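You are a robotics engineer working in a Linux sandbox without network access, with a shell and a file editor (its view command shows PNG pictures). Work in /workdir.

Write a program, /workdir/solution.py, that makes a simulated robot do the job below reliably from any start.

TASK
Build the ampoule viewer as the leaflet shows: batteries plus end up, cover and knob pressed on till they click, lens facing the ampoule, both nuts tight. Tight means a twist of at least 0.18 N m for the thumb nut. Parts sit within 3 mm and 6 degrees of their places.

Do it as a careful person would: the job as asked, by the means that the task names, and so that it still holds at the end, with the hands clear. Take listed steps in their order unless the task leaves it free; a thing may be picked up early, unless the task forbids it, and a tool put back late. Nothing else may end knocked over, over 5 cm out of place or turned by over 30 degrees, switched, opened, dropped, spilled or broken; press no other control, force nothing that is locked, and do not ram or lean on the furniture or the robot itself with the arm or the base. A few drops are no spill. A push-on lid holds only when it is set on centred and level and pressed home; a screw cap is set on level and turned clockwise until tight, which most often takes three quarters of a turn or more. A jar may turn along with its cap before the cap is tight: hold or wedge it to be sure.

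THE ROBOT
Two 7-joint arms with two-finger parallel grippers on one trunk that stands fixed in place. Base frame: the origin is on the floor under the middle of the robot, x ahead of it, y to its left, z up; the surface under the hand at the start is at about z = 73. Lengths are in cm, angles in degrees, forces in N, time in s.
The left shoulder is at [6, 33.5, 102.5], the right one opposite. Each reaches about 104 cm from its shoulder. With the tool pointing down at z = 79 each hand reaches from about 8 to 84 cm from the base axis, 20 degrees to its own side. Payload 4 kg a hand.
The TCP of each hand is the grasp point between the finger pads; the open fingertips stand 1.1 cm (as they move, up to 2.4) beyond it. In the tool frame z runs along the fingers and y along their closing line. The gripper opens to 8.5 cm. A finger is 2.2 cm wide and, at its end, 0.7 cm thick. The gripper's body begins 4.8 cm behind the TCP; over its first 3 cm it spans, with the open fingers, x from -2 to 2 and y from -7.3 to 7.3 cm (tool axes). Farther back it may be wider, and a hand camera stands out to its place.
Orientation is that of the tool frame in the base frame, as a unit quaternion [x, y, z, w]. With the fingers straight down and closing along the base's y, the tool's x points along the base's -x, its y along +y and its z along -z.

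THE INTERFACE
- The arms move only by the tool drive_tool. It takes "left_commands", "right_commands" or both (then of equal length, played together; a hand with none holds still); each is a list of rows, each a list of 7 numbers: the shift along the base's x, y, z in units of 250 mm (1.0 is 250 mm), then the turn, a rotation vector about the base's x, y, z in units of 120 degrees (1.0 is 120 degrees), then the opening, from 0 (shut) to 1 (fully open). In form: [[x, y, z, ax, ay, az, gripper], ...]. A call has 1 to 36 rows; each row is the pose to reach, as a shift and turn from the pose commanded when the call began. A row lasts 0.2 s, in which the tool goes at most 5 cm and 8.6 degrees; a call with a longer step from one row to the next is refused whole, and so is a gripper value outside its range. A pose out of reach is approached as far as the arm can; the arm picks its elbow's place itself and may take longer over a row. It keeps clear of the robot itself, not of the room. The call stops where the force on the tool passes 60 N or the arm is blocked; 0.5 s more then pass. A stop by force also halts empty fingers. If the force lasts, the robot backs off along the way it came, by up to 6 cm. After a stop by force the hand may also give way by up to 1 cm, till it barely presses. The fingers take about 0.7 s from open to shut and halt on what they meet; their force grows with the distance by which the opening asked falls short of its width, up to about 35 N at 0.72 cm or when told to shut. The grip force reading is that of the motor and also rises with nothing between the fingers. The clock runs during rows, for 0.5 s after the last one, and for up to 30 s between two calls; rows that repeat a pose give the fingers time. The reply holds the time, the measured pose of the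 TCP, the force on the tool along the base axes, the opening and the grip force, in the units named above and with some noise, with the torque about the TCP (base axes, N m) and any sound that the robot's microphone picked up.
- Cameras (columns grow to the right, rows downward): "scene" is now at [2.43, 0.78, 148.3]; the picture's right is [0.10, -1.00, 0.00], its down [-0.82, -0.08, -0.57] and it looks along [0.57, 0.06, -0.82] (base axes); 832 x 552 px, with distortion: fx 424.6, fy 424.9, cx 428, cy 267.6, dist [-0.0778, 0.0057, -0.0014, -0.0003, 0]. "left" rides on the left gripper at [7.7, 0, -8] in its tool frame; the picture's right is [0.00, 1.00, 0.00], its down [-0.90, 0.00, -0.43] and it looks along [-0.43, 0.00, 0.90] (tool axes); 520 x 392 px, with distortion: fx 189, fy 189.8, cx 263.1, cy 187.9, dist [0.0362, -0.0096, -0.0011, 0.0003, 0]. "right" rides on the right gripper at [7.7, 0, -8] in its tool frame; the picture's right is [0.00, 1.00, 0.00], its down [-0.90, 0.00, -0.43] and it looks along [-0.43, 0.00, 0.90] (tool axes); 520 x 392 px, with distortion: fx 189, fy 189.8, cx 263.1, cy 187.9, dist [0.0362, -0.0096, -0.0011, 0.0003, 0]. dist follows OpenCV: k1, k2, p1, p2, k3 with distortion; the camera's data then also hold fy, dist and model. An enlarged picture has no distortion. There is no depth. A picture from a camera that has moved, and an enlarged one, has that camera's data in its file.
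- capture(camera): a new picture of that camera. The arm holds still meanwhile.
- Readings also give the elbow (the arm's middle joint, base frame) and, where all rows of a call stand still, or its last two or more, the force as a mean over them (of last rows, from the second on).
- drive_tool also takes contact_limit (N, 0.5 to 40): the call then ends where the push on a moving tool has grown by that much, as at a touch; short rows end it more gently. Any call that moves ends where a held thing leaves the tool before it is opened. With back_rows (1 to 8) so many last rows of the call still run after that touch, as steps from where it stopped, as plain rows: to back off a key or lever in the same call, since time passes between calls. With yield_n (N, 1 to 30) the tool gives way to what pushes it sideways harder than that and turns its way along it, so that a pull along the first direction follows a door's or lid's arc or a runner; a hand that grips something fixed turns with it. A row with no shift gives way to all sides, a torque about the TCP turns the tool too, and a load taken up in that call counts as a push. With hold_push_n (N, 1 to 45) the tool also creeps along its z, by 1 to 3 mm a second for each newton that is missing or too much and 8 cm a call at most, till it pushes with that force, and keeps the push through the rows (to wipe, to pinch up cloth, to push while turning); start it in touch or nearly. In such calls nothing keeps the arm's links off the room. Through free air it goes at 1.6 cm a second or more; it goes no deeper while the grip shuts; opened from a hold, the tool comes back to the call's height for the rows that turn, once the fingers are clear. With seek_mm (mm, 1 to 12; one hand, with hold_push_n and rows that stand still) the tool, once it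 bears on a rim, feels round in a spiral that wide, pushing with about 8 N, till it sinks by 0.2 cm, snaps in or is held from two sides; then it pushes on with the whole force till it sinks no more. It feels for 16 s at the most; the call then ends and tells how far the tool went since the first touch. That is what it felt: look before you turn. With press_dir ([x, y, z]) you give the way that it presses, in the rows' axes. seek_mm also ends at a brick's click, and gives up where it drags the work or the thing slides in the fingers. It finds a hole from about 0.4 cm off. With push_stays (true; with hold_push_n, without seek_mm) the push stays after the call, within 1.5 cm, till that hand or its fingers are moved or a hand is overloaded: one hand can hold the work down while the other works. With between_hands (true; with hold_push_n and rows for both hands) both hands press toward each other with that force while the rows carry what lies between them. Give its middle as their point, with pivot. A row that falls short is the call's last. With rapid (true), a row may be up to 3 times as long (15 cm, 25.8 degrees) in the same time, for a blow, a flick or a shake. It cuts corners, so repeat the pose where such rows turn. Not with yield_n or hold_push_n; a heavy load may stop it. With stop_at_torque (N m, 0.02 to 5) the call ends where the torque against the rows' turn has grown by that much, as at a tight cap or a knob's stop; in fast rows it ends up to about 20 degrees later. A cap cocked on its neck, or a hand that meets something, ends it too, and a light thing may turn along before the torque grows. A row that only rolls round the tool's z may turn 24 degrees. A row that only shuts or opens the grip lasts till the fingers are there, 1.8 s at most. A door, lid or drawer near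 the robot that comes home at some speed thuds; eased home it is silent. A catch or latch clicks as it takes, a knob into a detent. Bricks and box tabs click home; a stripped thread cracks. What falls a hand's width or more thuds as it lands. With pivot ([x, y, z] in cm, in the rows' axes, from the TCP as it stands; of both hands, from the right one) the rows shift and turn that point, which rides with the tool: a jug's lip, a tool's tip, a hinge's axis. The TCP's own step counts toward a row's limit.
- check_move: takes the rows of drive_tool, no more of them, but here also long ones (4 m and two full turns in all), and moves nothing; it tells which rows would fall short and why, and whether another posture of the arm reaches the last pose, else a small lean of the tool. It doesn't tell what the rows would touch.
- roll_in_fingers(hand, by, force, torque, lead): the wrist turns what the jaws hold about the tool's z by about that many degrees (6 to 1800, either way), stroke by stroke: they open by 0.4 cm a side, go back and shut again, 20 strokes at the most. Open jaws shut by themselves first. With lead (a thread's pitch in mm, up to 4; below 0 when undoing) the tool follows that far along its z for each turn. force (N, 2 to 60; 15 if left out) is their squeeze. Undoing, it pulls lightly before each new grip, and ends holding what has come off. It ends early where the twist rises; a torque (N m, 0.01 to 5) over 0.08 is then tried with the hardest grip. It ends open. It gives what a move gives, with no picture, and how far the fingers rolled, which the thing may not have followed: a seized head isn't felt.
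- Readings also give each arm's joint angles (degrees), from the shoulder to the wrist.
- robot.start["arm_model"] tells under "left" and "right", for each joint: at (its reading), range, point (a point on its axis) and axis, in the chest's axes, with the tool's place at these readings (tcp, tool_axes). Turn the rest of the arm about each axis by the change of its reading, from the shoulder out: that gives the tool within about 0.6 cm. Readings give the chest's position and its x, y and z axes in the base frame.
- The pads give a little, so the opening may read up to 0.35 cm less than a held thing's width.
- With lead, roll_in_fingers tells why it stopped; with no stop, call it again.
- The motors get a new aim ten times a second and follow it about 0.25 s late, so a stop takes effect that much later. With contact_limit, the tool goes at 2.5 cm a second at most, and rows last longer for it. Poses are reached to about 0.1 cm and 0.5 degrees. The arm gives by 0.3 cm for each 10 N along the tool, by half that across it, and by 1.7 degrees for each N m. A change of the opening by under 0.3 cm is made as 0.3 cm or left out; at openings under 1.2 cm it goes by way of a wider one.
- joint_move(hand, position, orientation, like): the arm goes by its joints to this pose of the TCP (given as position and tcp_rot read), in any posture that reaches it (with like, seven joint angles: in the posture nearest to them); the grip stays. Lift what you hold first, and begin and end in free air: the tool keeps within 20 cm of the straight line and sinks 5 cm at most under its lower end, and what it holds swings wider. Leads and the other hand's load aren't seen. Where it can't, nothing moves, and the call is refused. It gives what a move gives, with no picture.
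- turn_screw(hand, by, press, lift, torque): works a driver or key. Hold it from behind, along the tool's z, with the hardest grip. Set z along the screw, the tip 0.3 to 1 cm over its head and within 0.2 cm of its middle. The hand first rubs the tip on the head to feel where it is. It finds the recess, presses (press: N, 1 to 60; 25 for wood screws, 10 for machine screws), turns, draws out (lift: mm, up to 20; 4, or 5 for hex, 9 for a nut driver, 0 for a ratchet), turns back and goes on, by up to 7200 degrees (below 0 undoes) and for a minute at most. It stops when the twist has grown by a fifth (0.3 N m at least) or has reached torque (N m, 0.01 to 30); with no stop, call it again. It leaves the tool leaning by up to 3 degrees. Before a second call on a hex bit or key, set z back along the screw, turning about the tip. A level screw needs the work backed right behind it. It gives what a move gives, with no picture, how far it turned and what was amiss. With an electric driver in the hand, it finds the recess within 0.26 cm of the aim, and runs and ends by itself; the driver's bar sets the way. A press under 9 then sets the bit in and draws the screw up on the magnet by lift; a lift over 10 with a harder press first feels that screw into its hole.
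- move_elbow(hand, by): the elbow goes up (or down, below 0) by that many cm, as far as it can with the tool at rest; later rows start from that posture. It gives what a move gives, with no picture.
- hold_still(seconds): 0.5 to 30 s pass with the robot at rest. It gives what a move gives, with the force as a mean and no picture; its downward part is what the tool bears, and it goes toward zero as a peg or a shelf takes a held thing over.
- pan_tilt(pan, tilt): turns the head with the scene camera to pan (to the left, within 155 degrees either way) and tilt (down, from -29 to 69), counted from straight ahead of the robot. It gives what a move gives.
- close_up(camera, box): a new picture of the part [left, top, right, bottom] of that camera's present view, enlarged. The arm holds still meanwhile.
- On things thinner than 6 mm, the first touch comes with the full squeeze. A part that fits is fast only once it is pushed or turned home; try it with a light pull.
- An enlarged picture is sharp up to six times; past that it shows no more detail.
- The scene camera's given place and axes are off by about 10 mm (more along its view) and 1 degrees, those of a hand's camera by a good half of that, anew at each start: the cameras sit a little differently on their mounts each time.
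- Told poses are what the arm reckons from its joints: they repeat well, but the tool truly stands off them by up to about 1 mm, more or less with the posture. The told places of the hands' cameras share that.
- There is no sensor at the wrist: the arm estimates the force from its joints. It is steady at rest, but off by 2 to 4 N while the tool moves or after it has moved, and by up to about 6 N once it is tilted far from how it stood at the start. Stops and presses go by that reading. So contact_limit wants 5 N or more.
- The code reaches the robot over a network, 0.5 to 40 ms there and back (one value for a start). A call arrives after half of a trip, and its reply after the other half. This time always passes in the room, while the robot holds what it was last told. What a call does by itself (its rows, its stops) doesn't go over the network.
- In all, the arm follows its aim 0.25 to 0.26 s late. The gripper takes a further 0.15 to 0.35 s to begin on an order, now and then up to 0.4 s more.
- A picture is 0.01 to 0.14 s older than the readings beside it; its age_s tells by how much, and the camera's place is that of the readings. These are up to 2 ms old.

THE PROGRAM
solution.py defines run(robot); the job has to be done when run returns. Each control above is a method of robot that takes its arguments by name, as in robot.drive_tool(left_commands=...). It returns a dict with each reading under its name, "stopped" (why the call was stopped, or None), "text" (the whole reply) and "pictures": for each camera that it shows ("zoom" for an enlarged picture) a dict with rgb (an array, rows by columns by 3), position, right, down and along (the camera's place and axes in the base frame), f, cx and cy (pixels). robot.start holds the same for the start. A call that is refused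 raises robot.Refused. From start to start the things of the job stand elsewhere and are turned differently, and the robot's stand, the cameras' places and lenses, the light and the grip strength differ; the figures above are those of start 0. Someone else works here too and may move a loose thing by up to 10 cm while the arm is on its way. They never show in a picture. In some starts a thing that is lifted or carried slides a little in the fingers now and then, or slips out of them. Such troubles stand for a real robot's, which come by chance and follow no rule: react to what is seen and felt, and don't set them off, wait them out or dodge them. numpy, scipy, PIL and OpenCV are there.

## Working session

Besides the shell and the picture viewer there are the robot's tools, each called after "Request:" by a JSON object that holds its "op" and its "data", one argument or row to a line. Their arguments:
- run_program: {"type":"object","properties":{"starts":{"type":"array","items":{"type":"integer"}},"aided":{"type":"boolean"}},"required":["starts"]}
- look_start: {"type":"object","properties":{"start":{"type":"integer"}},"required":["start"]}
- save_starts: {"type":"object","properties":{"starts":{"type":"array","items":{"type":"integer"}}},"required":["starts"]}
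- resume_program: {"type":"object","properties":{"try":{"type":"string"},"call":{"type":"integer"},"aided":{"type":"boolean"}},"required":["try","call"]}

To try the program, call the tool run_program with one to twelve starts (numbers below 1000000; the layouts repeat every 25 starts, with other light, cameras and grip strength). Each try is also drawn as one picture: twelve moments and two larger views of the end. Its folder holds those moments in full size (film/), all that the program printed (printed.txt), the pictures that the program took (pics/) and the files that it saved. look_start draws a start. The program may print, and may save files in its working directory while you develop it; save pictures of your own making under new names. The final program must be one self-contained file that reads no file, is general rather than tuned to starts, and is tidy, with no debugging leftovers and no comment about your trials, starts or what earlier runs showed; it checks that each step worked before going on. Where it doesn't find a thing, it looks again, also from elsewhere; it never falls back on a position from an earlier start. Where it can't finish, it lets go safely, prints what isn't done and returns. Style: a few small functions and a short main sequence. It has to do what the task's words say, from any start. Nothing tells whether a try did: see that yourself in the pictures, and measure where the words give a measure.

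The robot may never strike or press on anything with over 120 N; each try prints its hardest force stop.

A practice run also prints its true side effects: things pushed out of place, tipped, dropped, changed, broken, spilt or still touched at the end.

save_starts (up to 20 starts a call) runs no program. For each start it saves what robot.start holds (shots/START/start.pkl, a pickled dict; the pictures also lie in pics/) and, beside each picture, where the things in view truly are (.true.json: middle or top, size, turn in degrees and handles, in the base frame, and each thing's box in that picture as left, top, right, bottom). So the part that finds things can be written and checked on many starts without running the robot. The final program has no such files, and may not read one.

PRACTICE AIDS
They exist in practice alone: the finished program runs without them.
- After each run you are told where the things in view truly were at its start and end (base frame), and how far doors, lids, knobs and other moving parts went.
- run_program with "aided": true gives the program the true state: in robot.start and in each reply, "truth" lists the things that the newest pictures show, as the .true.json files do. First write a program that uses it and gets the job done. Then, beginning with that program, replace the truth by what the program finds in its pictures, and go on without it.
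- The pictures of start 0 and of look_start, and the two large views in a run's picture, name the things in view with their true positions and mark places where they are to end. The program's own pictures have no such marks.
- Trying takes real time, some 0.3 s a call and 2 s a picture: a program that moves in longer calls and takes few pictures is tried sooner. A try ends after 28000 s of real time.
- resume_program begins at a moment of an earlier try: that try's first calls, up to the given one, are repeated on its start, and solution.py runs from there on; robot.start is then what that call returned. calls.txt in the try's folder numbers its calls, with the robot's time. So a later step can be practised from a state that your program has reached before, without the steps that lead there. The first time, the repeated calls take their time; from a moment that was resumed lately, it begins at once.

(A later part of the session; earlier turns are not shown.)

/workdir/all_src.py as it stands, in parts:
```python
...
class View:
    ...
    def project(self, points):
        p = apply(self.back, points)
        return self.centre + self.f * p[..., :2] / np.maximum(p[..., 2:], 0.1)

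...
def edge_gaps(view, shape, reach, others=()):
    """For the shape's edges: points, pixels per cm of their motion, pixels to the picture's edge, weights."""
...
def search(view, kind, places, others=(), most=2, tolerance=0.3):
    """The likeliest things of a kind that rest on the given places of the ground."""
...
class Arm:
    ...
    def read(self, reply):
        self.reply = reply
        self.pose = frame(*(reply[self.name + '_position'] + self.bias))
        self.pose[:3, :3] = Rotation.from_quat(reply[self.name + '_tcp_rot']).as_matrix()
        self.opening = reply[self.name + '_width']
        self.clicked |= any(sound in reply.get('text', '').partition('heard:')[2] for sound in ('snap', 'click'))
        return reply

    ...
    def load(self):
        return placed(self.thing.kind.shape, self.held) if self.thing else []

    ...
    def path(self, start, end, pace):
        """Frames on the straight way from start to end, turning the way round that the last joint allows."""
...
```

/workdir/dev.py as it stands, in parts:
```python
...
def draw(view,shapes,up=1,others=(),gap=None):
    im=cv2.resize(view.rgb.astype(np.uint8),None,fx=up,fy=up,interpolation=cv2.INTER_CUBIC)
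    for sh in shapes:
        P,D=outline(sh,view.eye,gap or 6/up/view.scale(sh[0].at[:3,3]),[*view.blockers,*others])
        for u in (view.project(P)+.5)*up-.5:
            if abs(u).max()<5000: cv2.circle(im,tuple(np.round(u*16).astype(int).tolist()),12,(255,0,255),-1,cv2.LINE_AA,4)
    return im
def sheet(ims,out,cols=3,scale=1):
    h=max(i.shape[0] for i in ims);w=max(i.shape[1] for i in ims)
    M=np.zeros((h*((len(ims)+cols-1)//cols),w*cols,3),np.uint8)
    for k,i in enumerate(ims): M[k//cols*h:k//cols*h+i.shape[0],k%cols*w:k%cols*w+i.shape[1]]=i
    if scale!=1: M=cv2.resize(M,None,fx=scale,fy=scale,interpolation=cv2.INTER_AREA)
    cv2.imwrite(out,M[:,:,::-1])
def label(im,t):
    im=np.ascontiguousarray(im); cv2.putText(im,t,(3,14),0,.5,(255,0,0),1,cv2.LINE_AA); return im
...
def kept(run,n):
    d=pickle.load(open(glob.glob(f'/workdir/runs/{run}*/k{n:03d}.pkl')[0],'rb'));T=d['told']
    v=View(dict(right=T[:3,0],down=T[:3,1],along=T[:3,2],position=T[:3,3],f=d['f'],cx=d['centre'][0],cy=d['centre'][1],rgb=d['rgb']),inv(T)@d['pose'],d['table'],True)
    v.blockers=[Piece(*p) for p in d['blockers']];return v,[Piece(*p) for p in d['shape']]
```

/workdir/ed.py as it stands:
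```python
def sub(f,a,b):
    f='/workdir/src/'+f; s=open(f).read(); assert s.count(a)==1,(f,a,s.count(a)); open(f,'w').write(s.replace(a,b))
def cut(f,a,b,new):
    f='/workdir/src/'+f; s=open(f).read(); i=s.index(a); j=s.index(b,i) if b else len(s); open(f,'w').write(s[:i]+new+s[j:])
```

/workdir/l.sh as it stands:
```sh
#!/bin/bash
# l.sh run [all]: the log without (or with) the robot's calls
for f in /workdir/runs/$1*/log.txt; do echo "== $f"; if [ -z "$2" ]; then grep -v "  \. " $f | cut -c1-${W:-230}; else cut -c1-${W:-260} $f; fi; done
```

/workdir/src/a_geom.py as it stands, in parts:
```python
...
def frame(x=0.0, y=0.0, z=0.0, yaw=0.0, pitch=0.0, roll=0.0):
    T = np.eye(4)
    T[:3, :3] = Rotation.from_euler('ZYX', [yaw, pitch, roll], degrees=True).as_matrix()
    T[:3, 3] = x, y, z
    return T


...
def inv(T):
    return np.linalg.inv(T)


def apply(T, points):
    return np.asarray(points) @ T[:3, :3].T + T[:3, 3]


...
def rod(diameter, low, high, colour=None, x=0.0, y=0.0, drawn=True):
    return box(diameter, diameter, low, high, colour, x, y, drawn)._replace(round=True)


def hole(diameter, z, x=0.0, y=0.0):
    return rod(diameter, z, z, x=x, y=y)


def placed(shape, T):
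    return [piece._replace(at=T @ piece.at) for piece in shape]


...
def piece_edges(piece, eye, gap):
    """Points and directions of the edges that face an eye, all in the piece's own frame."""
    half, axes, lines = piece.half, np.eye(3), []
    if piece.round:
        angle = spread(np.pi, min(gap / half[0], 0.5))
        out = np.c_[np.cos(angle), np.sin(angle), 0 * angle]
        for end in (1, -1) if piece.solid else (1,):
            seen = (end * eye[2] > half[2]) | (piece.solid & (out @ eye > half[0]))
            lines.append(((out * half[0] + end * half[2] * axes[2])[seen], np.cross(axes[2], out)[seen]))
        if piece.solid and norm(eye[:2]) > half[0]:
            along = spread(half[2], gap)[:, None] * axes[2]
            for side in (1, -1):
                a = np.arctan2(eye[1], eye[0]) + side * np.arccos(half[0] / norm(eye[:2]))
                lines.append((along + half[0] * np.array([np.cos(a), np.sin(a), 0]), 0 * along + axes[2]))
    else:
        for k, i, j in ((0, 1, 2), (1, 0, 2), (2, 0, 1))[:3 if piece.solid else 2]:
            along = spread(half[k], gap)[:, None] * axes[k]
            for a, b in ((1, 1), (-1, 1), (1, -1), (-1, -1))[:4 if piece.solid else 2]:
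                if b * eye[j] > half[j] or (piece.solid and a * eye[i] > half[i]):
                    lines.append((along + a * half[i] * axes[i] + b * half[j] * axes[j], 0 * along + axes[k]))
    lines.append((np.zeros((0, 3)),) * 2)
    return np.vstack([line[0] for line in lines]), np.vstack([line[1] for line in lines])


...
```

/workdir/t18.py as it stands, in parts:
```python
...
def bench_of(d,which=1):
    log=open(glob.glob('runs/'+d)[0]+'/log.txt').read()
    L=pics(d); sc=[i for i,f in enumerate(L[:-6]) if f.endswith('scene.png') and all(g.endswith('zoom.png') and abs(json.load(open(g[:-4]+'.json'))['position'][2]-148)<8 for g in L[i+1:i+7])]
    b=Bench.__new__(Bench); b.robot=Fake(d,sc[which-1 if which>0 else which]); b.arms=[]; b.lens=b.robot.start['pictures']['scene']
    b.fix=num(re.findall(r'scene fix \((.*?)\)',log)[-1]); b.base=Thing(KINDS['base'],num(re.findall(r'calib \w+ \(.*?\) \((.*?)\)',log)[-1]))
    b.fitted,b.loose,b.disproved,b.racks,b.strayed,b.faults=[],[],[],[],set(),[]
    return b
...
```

View /workdir/m1.png

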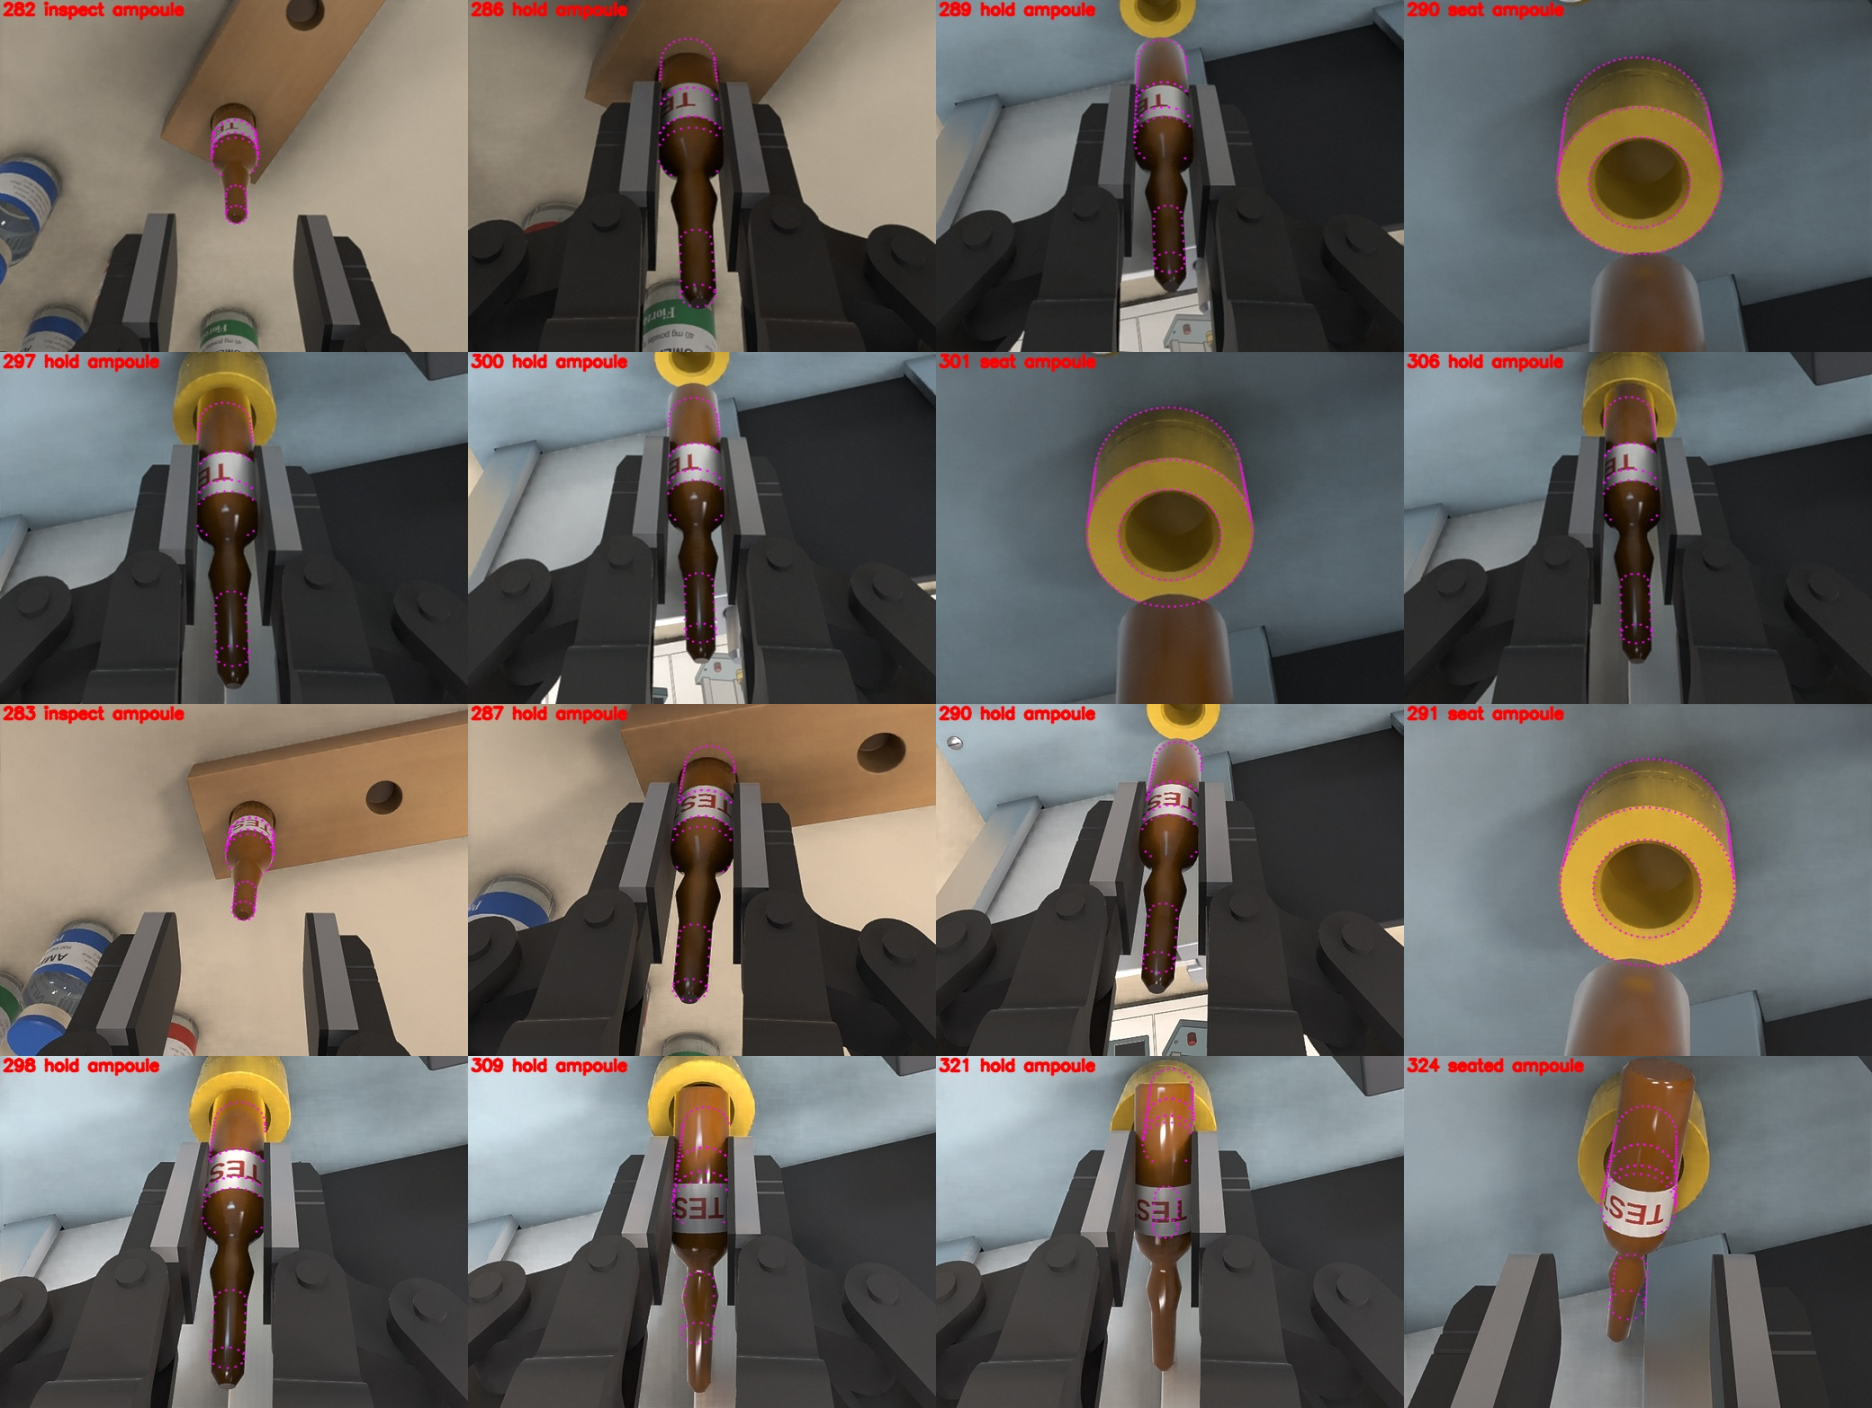

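```bash
cd /workdir && python3 - <<'E'
import json,glob
for s in range(12):
    seen=set()
    for f in sorted(glob.glob(f'shots/{s}/pics/*.true.json')):
        for t in json.load(open(f))['things']:
            if 'ampoule' in t['name'] and not seen:
                seen.add(1); print(s,{k:v for k,v in t.items() if k not in('box','name')})
E
for r in 016 017 019; do W=150 ./l.sh $r | grep "plan ampoule\|inspect ampoule\|gripped ampoule" | cut -c1-130; done
```

```text
0 {'centre': [46.3, -21.1, 77.1], 'size': [1.6, 1.6, 7.5], 'yaw': -69.0, 'tilt': 0, 'foot_top_z': [73.4, 80.9]}
1 {'centre': [39.6, -30.5, 77.1], 'size': [1.6, 1.6, 7.5], 'yaw': -98.0, 'tilt': 0, 'foot_top_z': [73.4, 80.9]}
2 {'centre': [53.8, -26.6, 77.1], 'size': [1.6, 1.6, 7.5], 'yaw': -81.0, 'tilt': 0, 'foot_top_z': [73.4, 80.9]}
3 {'centre': [53.8, -36.7, 77.1], 'size': [1.6, 1.6, 7.5], 'yaw': -95.0, 'tilt': 0, 'foot_top_z': [73.4, 80.9]}
4 {'centre': [43.3, -24.5, 77.1], 'size': [1.6, 1.6, 7.5], 'yaw': -80.0, 'tilt': 0, 'foot_top_z': [73.4, 80.9]}
5 {'centre': [37.1, -27.3, 77.1], 'size': [1.6, 1.6, 7.5], 'yaw': -99.0, 'tilt': 0, 'foot_top_z': [73.4, 80.9]}
6 {'centre': [57.1, -31.9, 77.1], 'size': [1.6, 1.6, 7.5], 'yaw': -94.0, 'tilt': 0, 'foot_top_z': [73.4, 80.9]}
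7 {'centre': [58.1, -38.2, 77.1], 'size': [1.6, 1.6, 7.5], 'yaw': -87.0, 'tilt': 0, 'foot_top_z': [73.4, 80.9]}
8 {'centre': [53.0, -25.0, 77.1], 'size': [1.6, 1.6, 7.5], 'yaw': -88.0, 'tilt': 0, 'foot_top_z': [73.4, 80.9]}
9 {'centre': [48.0, -21.2, 77.1], 'size': [1.6, 1.6, 7.5], 'yaw': -108.0, 'tilt': 0, 'foot_top_z': [73.4, 80.9]}
10 {'centre': [48.9, -27.8, 77.1], 'size': [1.6, 1.6, 7.5], 'yaw': -91.0, 'tilt': 0, 'foot_top_z': [73.4, 80.9]}
11 {'centre': [54.0, -27.5, 77.1], 'size': [1.6, 1.6, 7.5], 'yaw': -74.0, 'tilt': 0, 'foot_top_z': [73.4, 80.9]}
[257] plan ampoule right cost 4.403 w 1.6 (46.26 -21.08 78.14 | 150.0 0.0 -180.0) (53.46 7.55 80.44 | 165.0 -0.0 -180.0)
[260] inspect ampoule (46.26 -21.08 73.40 | -0.0 -0.0 -0.0) -> (46.36 -21.07 73.40 | 0.0 -1.0 -0.5) 0.688 [0.69, 0.62, 0.12]
[263] gripped ampoule 0.0 19.8 (-0.01 -0.02 -0.00 | 0.1 0.2 0.3)
[355] plan ampoule right cost 4.486 w 1.6 (53.95 -26.86 78.14 | 135.0 0.0 180.0) (53.70 7.35 80.44 | 164.9 0.0 -179.9)
[358] inspect ampoule (53.95 -26.86 73.40 | -0.0 -0.0 -0.0) -> (53.96 -26.83 73.40 | 0.0 -0.9 -0.9) 0.706 [0.71, 0.63]
[361] gripped ampoule -0.04 16.9 (0.02 0.02 0.07 | -0.0 0.1 -0.3)
[385] plan ampoule right cost 4.396 w 1.6 (37.19 -27.47 78.14 | 135.0 0.0 -180.0) (53.67 2.42 80.44 | 164.9 0.1 -180.0)
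[387] inspect ampoule (37.19 -27.47 73.40 | -0.0 -0.0 -0.0) -> (37.22 -27.53 73.40 | 0.0 -0.8 -0.9) 0.686 [0.69, 0.62, 0.11]
[390] gripped ampoule -0.04 19.3 (0.05 -0.02 -0.02 | 0.3 -0.0 -0.1)
[240] plan ampoule right cost 4.536 w 1.6 (57.03 -31.88 78.14 | 150.0 0.0 -180.0) (53.54 -2.46 80.46 | 164.9 -0.2 180.0)
[242] inspect ampoule (57.03 -31.88 73.40 | -0.0 -0.0 -0.0) -> (57.18 -31.99 73.40 | 0.0 -0.2 -0.4) 0.642 [0.64, 0.57, 0.12]
[245] gripped ampoule -0.08 17.7 (-0.01 0.03 -0.05 | -0.1 0.1 0.0)
[275] plan ampoule right cost 4.484 w 1.6 (39.64 -30.45 78.14 | 150.0 0.0 -180.0) (53.51 2.64 80.45 | 165.1 -0.0 -180.0)
[277] inspect ampoule (39.64 -30.45 73.40 | -0.0 -0.0 -0.0) -> (39.68 -30.41 73.40 | 0.0 -1.4 -1.1) 0.616 [0.61, 0.57, 0.62, 0.59,
[280] gripped ampoule -0.08 19.1 (0.08 0.00 -0.02 | -0.3 0.1 -0.1)
[250] plan ampoule right cost 4.457 w 1.6 (43.32 -24.47 78.14 | 150.0 0.0 -180.0) (53.54 2.55 80.44 | 165.0 0.1 -179.9)
[252] inspect ampoule (43.32 -24.47 73.40 | -0.0 -0.0 -0.0) -> (43.34 -24.45 73.40 | 0.0 -1.1 -0.9) 0.602 [0.6, 0.56, 0.6, 0.6, 0.
[255] gripped ampoule 0.0 18.0 (0.00 0.01 0.01 | -0.4 -0.0 -0.0)
[251] plan ampoule right cost 4.415 w 1.6 (37.22 -27.51 78.14 | 135.0 0.0 -180.0) (53.66 2.41 80.44 | 165.1 0.1 180.0)
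[253] inspect ampoule (37.22 -27.51 73.40 | -0.0 -0.0 -0.0) -> (37.20 -27.54 73.40 | 0.0 -0.8 -0.9) 0.619 [0.62, 0.56, 0.62, 0.62,
[256] gripped ampoule -0.04 19.1 (-0.05 -0.03 -0.07 | -0.3 0.1 -0.2)
[255] plan ampoule right cost 4.585 w 1.6 (58.17 -38.29 78.14 | 150.0 0.0 -180.0) (58.50 -2.48 80.44 | 165.1 -0.0 -180.0)
[257] inspect ampoule (58.17 -38.29 73.40 | -0.0 -0.0 -0.0) -> (58.13 -38.24 73.40 | 0.0 -1.2 -0.7) 0.644 [0.59, 0.57, 0.64, 0.64,
[260] gripped ampoule -0.04 15.8 (-0.08 0.03 -0.04 | -0.3 0.3 -0.2)
[283] plan ampoule right cost 4.464 w 1.6 (53.15 -25.11 78.14 | 150.0 0.0 180.0) (53.57 7.43 80.45 | 165.0 -0.0 -180.0)
[285] inspect ampoule (53.15 -25.11 73.40 | -0.0 -0.0 -0.0) -> (53.30 -25.12 73.40 | 0.0 -1.8 -0.9) 0.566 [0.56, 0.54, 0.57, 0.56,
[288] gripped ampoule -0.04 17.0 (0.04 -0.03 0.05 | -0.3 0.1 -0.0)
[269] plan ampoule right cost 4.46 w 1.6 (48.17 -21.22 78.14 | 150.0 0.0 180.0) (53.71 12.59 80.44 | 165.1 -0.1 179.9)
[272] inspect ampoule (48.17 -21.22 73.40 | -0.0 -0.0 -0.0) -> (48.35 -21.28 73.40 | 0.0 -1.8 -0.9) 0.61 [0.61, 0.57, 0.61, 0.6, 0
[275] gripped ampoule -0.04 19.2 (0.01 0.05 0.02 | 0.2 0.0 0.6)
[257] plan ampoule right cost 4.422 w 1.6 (48.78 -27.94 78.14 | 135.0 0.0 -180.0) (53.45 2.45 80.44 | 165.1 -0.0 180.0)
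[260] inspect ampoule (48.78 -27.94 73.40 | -0.0 -0.0 -0.0) -> (48.87 -27.99 73.40 | 0.0 -1.0 -0.8) 0.604 [0.6, 0.55, 0.58, 0.6, 0
[263] gripped ampoule -0.01 18.0 (-0.02 -0.01 0.03 | -0.1 0.3 -0.0)
[252] plan ampoule right cost 4.468 w 1.6 (54.21 -27.67 78.14 | 150.0 0.0 -180.0) (53.67 7.48 80.44 | 165.0 0.0 -179.9)
[255] inspect ampoule (54.21 -27.67 73.40 | -0.0 -0.0 -0.0) -> (54.19 -27.60 73.40 | 0.0 -0.9 -0.6) 0.633 [0.59, 0.58, 0.63, 0.63,
[258] gripped ampoule 0.0 18.3 (-0.00 -0.01 0.01 | 0.1 0.3 0.2)
[271] plan ampoule right cost 4.372 w 1.6 (46.47 -21.15 78.14 | 105.0 0.0 180.0) (53.67 7.48 80.44 | 165.0 -0.0 -180.0)
[274] inspect ampoule (46.47 -21.15 73.40 | -0.0 -0.0 -0.0) -> (46.47 -21.21 73.40 | 0.0 -0.2 -1.5) 0.53 [0:0.53 0:0.54]
[277] gripped ampoule 0.0 17.8 (-0.08 -0.01 0.08 | -0.0 -0.1 0.1)
[252] plan ampoule right cost 4.424 w 1.6 (53.72 -26.56 78.14 | 135.0 0.0 -180.0) (53.51 7.58 80.44 | 165.0 -0.1 -179.9)
[255] inspect ampoule (53.72 -26.56 73.40 | -0.0 -0.0 -0.0) -> (53.82 -26.56 73.40 | 0.0 -0.9 -0.9) 0.562 [0:0.56 0:0.56 0:0.12]
[258] gripped ampoule -0.03 18.1 (0.05 0.05 0.03 | -0.3 0.0 -0.1)
[276] plan ampoule right cost 4.591 w 1.6 (54.06 -36.79 78.14 | 150.0 0.0 180.0) (58.61 -2.41 80.44 | 165.1 0.0 -180.0)
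[278] inspect ampoule (54.06 -36.79 73.40 | -0.0 -0.0 0.0) -> (54.01 -36.70 73.40 | 0.0 -1.1 -0.6) 0.563 [0:0.53 0:0.56 0:0.14]
[281] gripped ampoule -0.08 17.6 (-0.01 0.01 -0.00 | 0.3 0.2 -0.0)
[251] plan ampoule right cost 4.48 w 1.6 (53.14 -25.01 78.14 | 150.0 0.0 -180.0) (53.52 7.53 80.44 | 165.1 0.0 180.0)
[253] inspect ampoule (53.14 -25.01 73.40 | -0.0 -0.0 -0.0) -> (53.09 -24.97 73.40 | 0.0 -1.1 -0.7) 0.558 [0:0.56 0:0.56 0:0.14]
[256] gripped ampoule -0.04 18.3 (0.04 0.03 0.00 | 0.3 0.0 -0.1)
[280] plan ampoule right cost 4.457 w 1.6 (48.04 -21.24 78.14 | 150.0 0.0 180.0) (53.61 12.58 80.44 | 165.0 0.0 179.9)
[283] inspect ampoule (48.04 -21.24 73.40 | -0.0 -0.0 -0.0) -> (48.21 -21.31 73.40 | 0.0 -2.0 -1.0) 0.537 [0:0.54 0:0.54 0:0.12]
[286] gripped ampoule -0.05 18.7 (-0.02 0.01 0.07 | 0.1 -0.4 0.1)
[279] plan ampoule right cost 4.435 w 1.6 (53.97 -27.35 78.14 | 135.0 0.0 180.0) (53.60 7.70 80.44 | 165.0 -0.0 179.9)
[282] inspect ampoule (53.97 -27.35 73.40 | -0.0 -0.0 -0.0) -> (54.23 -27.46 73.40 | 0.0 -1.7 -1.1) 0.581 [0:0.58 0:0.58 0:0.14]
[285] gripped ampoule -0.08 17.9 (-0.03 -0.09 0.02 | 0.1 0.1 0.3)
```

```bash
cd /workdir && export OMP_NUM_THREADS=1 && cat > t24.py <<'E'
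from dev import *
ims=[]
for r,n in (('019_start61',286),('019_start61',289),('019_start61',300),('019_start59',287),('019_start59',290),('019_start52',259),('019_start52',262),('019_start53',285),('019_start58',260),('019_start50',281)):
    v,sh=kept(r,n); im=draw(v,[sh],2.4,gap=.25); c=int(v.project(sh[0].at[:3,3])[0]*2.4)
    ims.append(label(im[:, c-95:c+95],f'{r[-2:]} {n}'))
sheet(ims,'m1.png',10)
E
python3 t24.py
```

```text
(no output)
```

View /workdir/m1.png

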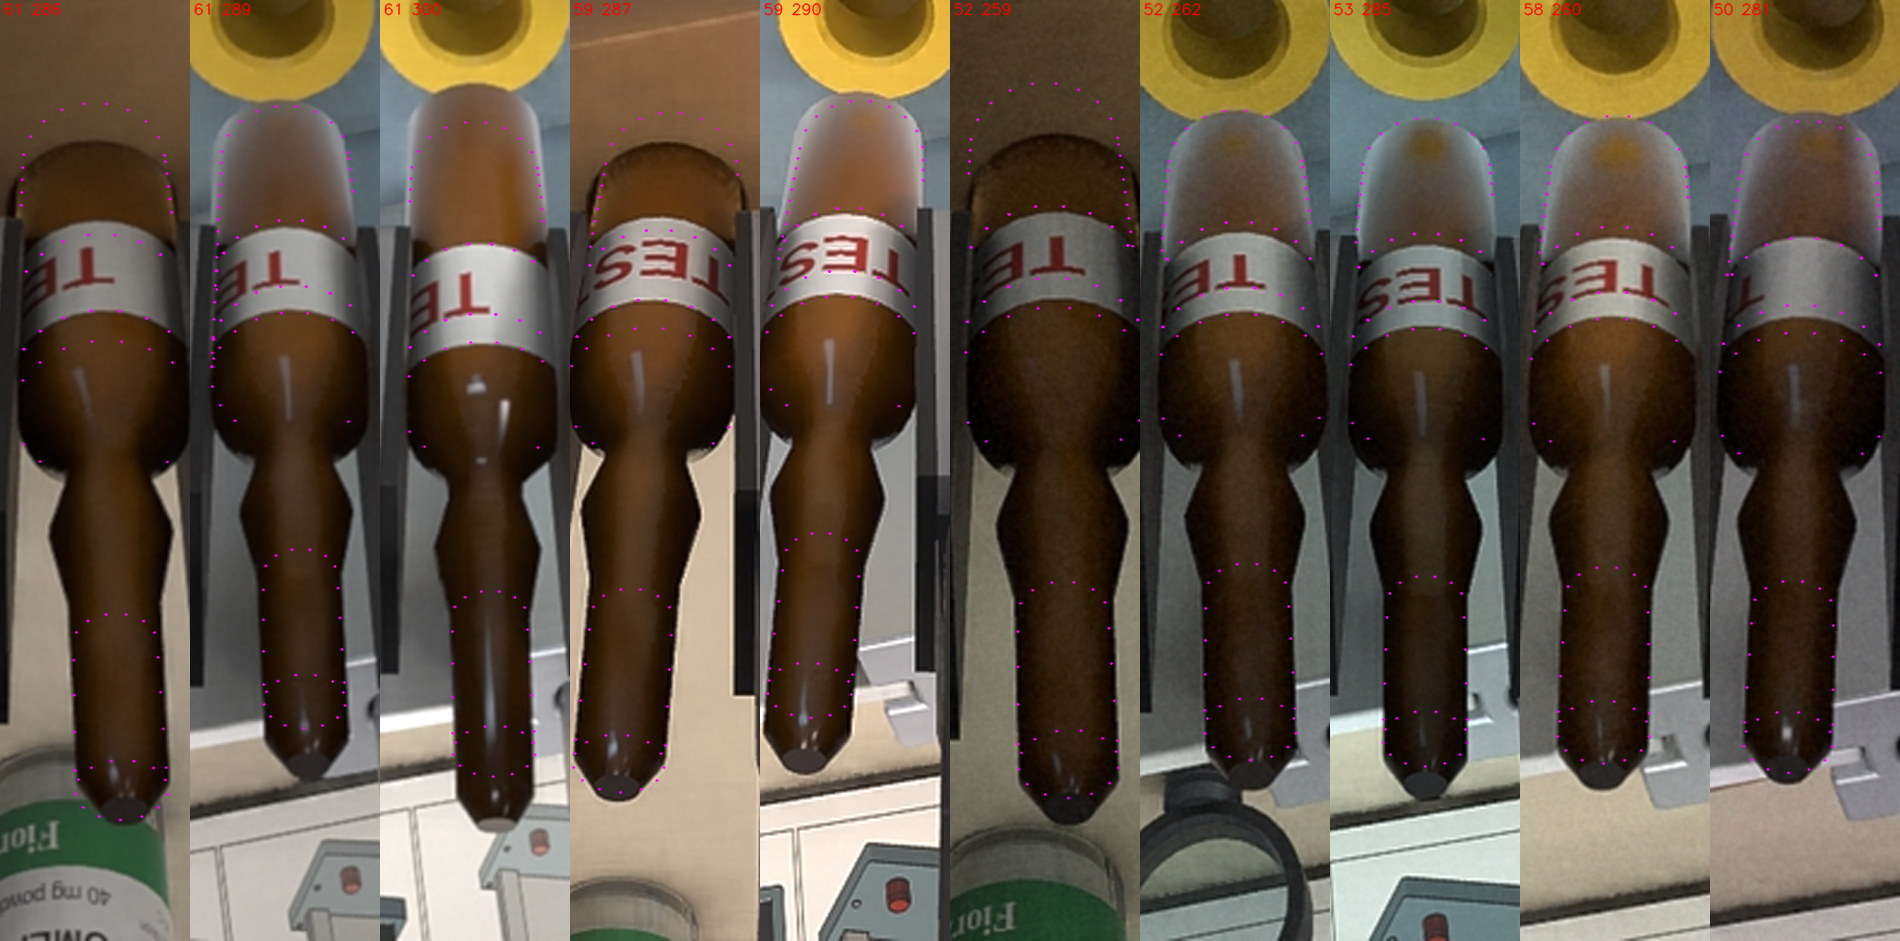

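```bash
cd /workdir && export OMP_NUM_THREADS=1 && python3 - <<'E'
from ed import *
sub('a_geom.py',"""        for end in (1, -1) if piece.solid else (1,):
""","""        for end in () if piece.drawn == 'sides' else (1, -1) if piece.solid else (1,):
""")
E
cat > t25.py <<'E'
from dev import *
import re
def make(d):
    return [rod(d['d'],0,d['sh'],'amber',drawn='sides'), hole(d['d'],d['bot']), hole(d['d']+.01,d['l0']), hole(d['d']+.01,d['l1']),
            rod(.6,d['sh'],7.2,'amber',drawn=False), rod(d['st'],6.1,7.1,'amber',drawn='sides'), hole(d['td'],d['tz'])]
dims=dict(d=1.6,sh=3.9,bot=0.0,l0=2.5,l1=3.5,st=.6,td=.3,tz=7.5)
runs=[]
for d in sorted(glob.glob('runs/01[79]_*')):
    log=open(d+'/log.txt').read()
    a=re.search(r'\[(\d+)\] inspect ampoule .*-> \((\S+) (\S+)',log); b=re.search(r'\[(\d+)\] hold ampoule S',log); c=re.search(r'\[(\d+)\] hold ampoule  ',log)
    if a and b and c:
        r=os.path.basename(d); V=[kept(r,int(m.group(1)))[0] for m in (a,b,c)]
        move=V[2].told@inv(V[1].told)
        runs.append((r,V,move,frame(float(a.group(2))-.05,float(a.group(3))+.03,73.4)))
BLOCK=[rod(3.6,-.4,1.6)]
def go(free,dims,runs,spans):
  K=len(free); N=K+5*len(runs); X=np.zeros((len(runs),5))
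  for span in spans:
    H=np.diag(np.r_[[.3**-2]*K,np.tile([.3,.3,.03,.05,.05],len(runs))**-2.]); g=np.zeros(N); g[K:]=-(X*np.array([0,0,.03**-2,.05**-2,.05**-2])).ravel()
    for i,(r,V,move,T0) in enumerate(runs):
        for j,v in enumerate(V):
            T=frame(*X[i,:3])@T0
            if j: T=frame(*X[i,3:],0)@T
            M=move if j==2 else np.eye(4); T=M@T
            sh=placed(make(dims),T); pert=[placed(make({**dims,k:dims[k]+.001}),T) for k in free]
            for q,pc in enumerate(sh):
                if not pc.drawn: continue
                oth=[p._replace(half=p.half-.06) for z,p in enumerate(sh) if z!=q and p.solid]+(placed(BLOCK,T) if j<2 else [])
                try: P,L,e,w=edge_gaps(v,[pc],span,oth)
                except Exception: continue
                if not len(P): continue
                loc=apply(inv(pc.at),P)/np.maximum(pc.half,1e-9)*(pc.half>0)
                J=np.zeros((len(P),N)); W=L@M[:3,:3]; J[:,K+5*i:K+5*i+3]=W
                if j: J[:,K+5*i+3:K+5*i+5]=W[:,:2]
                for k in range(K):
                    p=pert[k][q]; J[:,k]=((apply(p.at,loc*p.half)-P)*L).sum(1)/.001
                H+=.25*(J.T*w)@J; g+=.25*(J.T*w)@e
    s=np.linalg.solve(H,g)
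    for k,n in enumerate(free): dims[n]+=s[k]
    X+=s[K:].reshape(-1,5)
  print({k:round(float(v),3) for k,v in dims.items()}); print(X)
  ims=[]
  for i,(r,V,move,T0) in list(enumerate(runs))[-5:]:
    for j,v in enumerate(V):
        if j==1: continue
        T=frame(*X[i,:3])@T0
        if j: T=move@frame(*X[i,3:],0)@T
        sh=placed(make(dims),T); im=draw(v,[sh],2.4,gap=.12); c=int(v.project(sh[0].at[:3,3])[0]*2.4); ims.append(label(im[:, c-95:c+95],r[-2:]))
  sheet(ims,'m1.png',10)
go(['d','bot','l0','l1','st','td','tz'],dims,runs,[.25,.2,.15,.1,.08,.06,.05,.05,.05,.05])
E
python3 t25.py; grep -h SEATED runs/01[679]*/log.txt | awk '{n=$3; if($4=="panel")n=n"p"; a[n]=a[n]" "$NF} END{for(k in a){c="echo "a[k]" | tr \" \" \"\\n\" | sort -n | head -7 | tr \"\\n\" \" \""; printf "%s: ",k; system(c); print ""}}'
```

```text
{'d': 1.613, 'sh': 3.9, 'bot': 0.034, 'l0': 2.523, 'l1': 3.75, 'st': 0.632, 'td': -0.207, 'tz': 7.528}
[[ 0.008  0.032 -0.048  0.06   0.136]
 [ 0.011  0.024  0.     0.064  0.044]
 [-0.019  0.061  0.009  0.046  0.012]
 [-0.06   0.031  0.01   0.003  0.023]
 [-0.138  0.06  -0.001  0.052  0.066]
 [-0.122  0.062 -0.001  0.075  0.004]
 [-0.053  0.046  0.008  0.063  0.003]
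 [-0.048  0.035  0.016  0.029  0.033]
 [ 0.057  0.058 -0.003  0.02  -0.017]
 [-0.038  0.048  0.008  0.007  0.001]
 [-0.056  0.033  0.008 -0.     0.026]
 [-0.054  0.024 -0.006  0.008 -0.006]
 [-0.149  0.075 -0.003  0.011 -0.02 ]
 [-0.134  0.084  0.016  0.121  0.086]]
battery: 0.687 0.706 0.71 0.745 0.745 0.754 0.766 
nut: 0.912 0.913 0.913 0.918 0.92 0.929 0.93 
ampoule: 0.072 0.139 0.301 0.575 0.65 0.657 0.665 
blackp: 0.674 0.717 0.738 0.772 0.781 0.785 0.786 
whitep: 0.0 0.0 0.697 0.699 0.721 0.745 0.822 
stalk: 0.541 0.575 0.595 0.6 0.64 0.658 0.665 
lens: 0.704 0.759 0.775 0.777 0.837 0.844 0.857 
cup: 0.811 0.813 0.819 0.82 0.821 0.828 0.829 
knob: 0.868 0.87 0.872 0.882 0.885 0.885 0.886 
cover: 0.0 0.191 0.214 0.511 0.75 0.757 0.766 
post: 0.111 0.112 0.449 0.532 0.534 0.544 0.554 
bar: 0.69 0.712 0.725 0.745 0.752 0.758 0.767 
```

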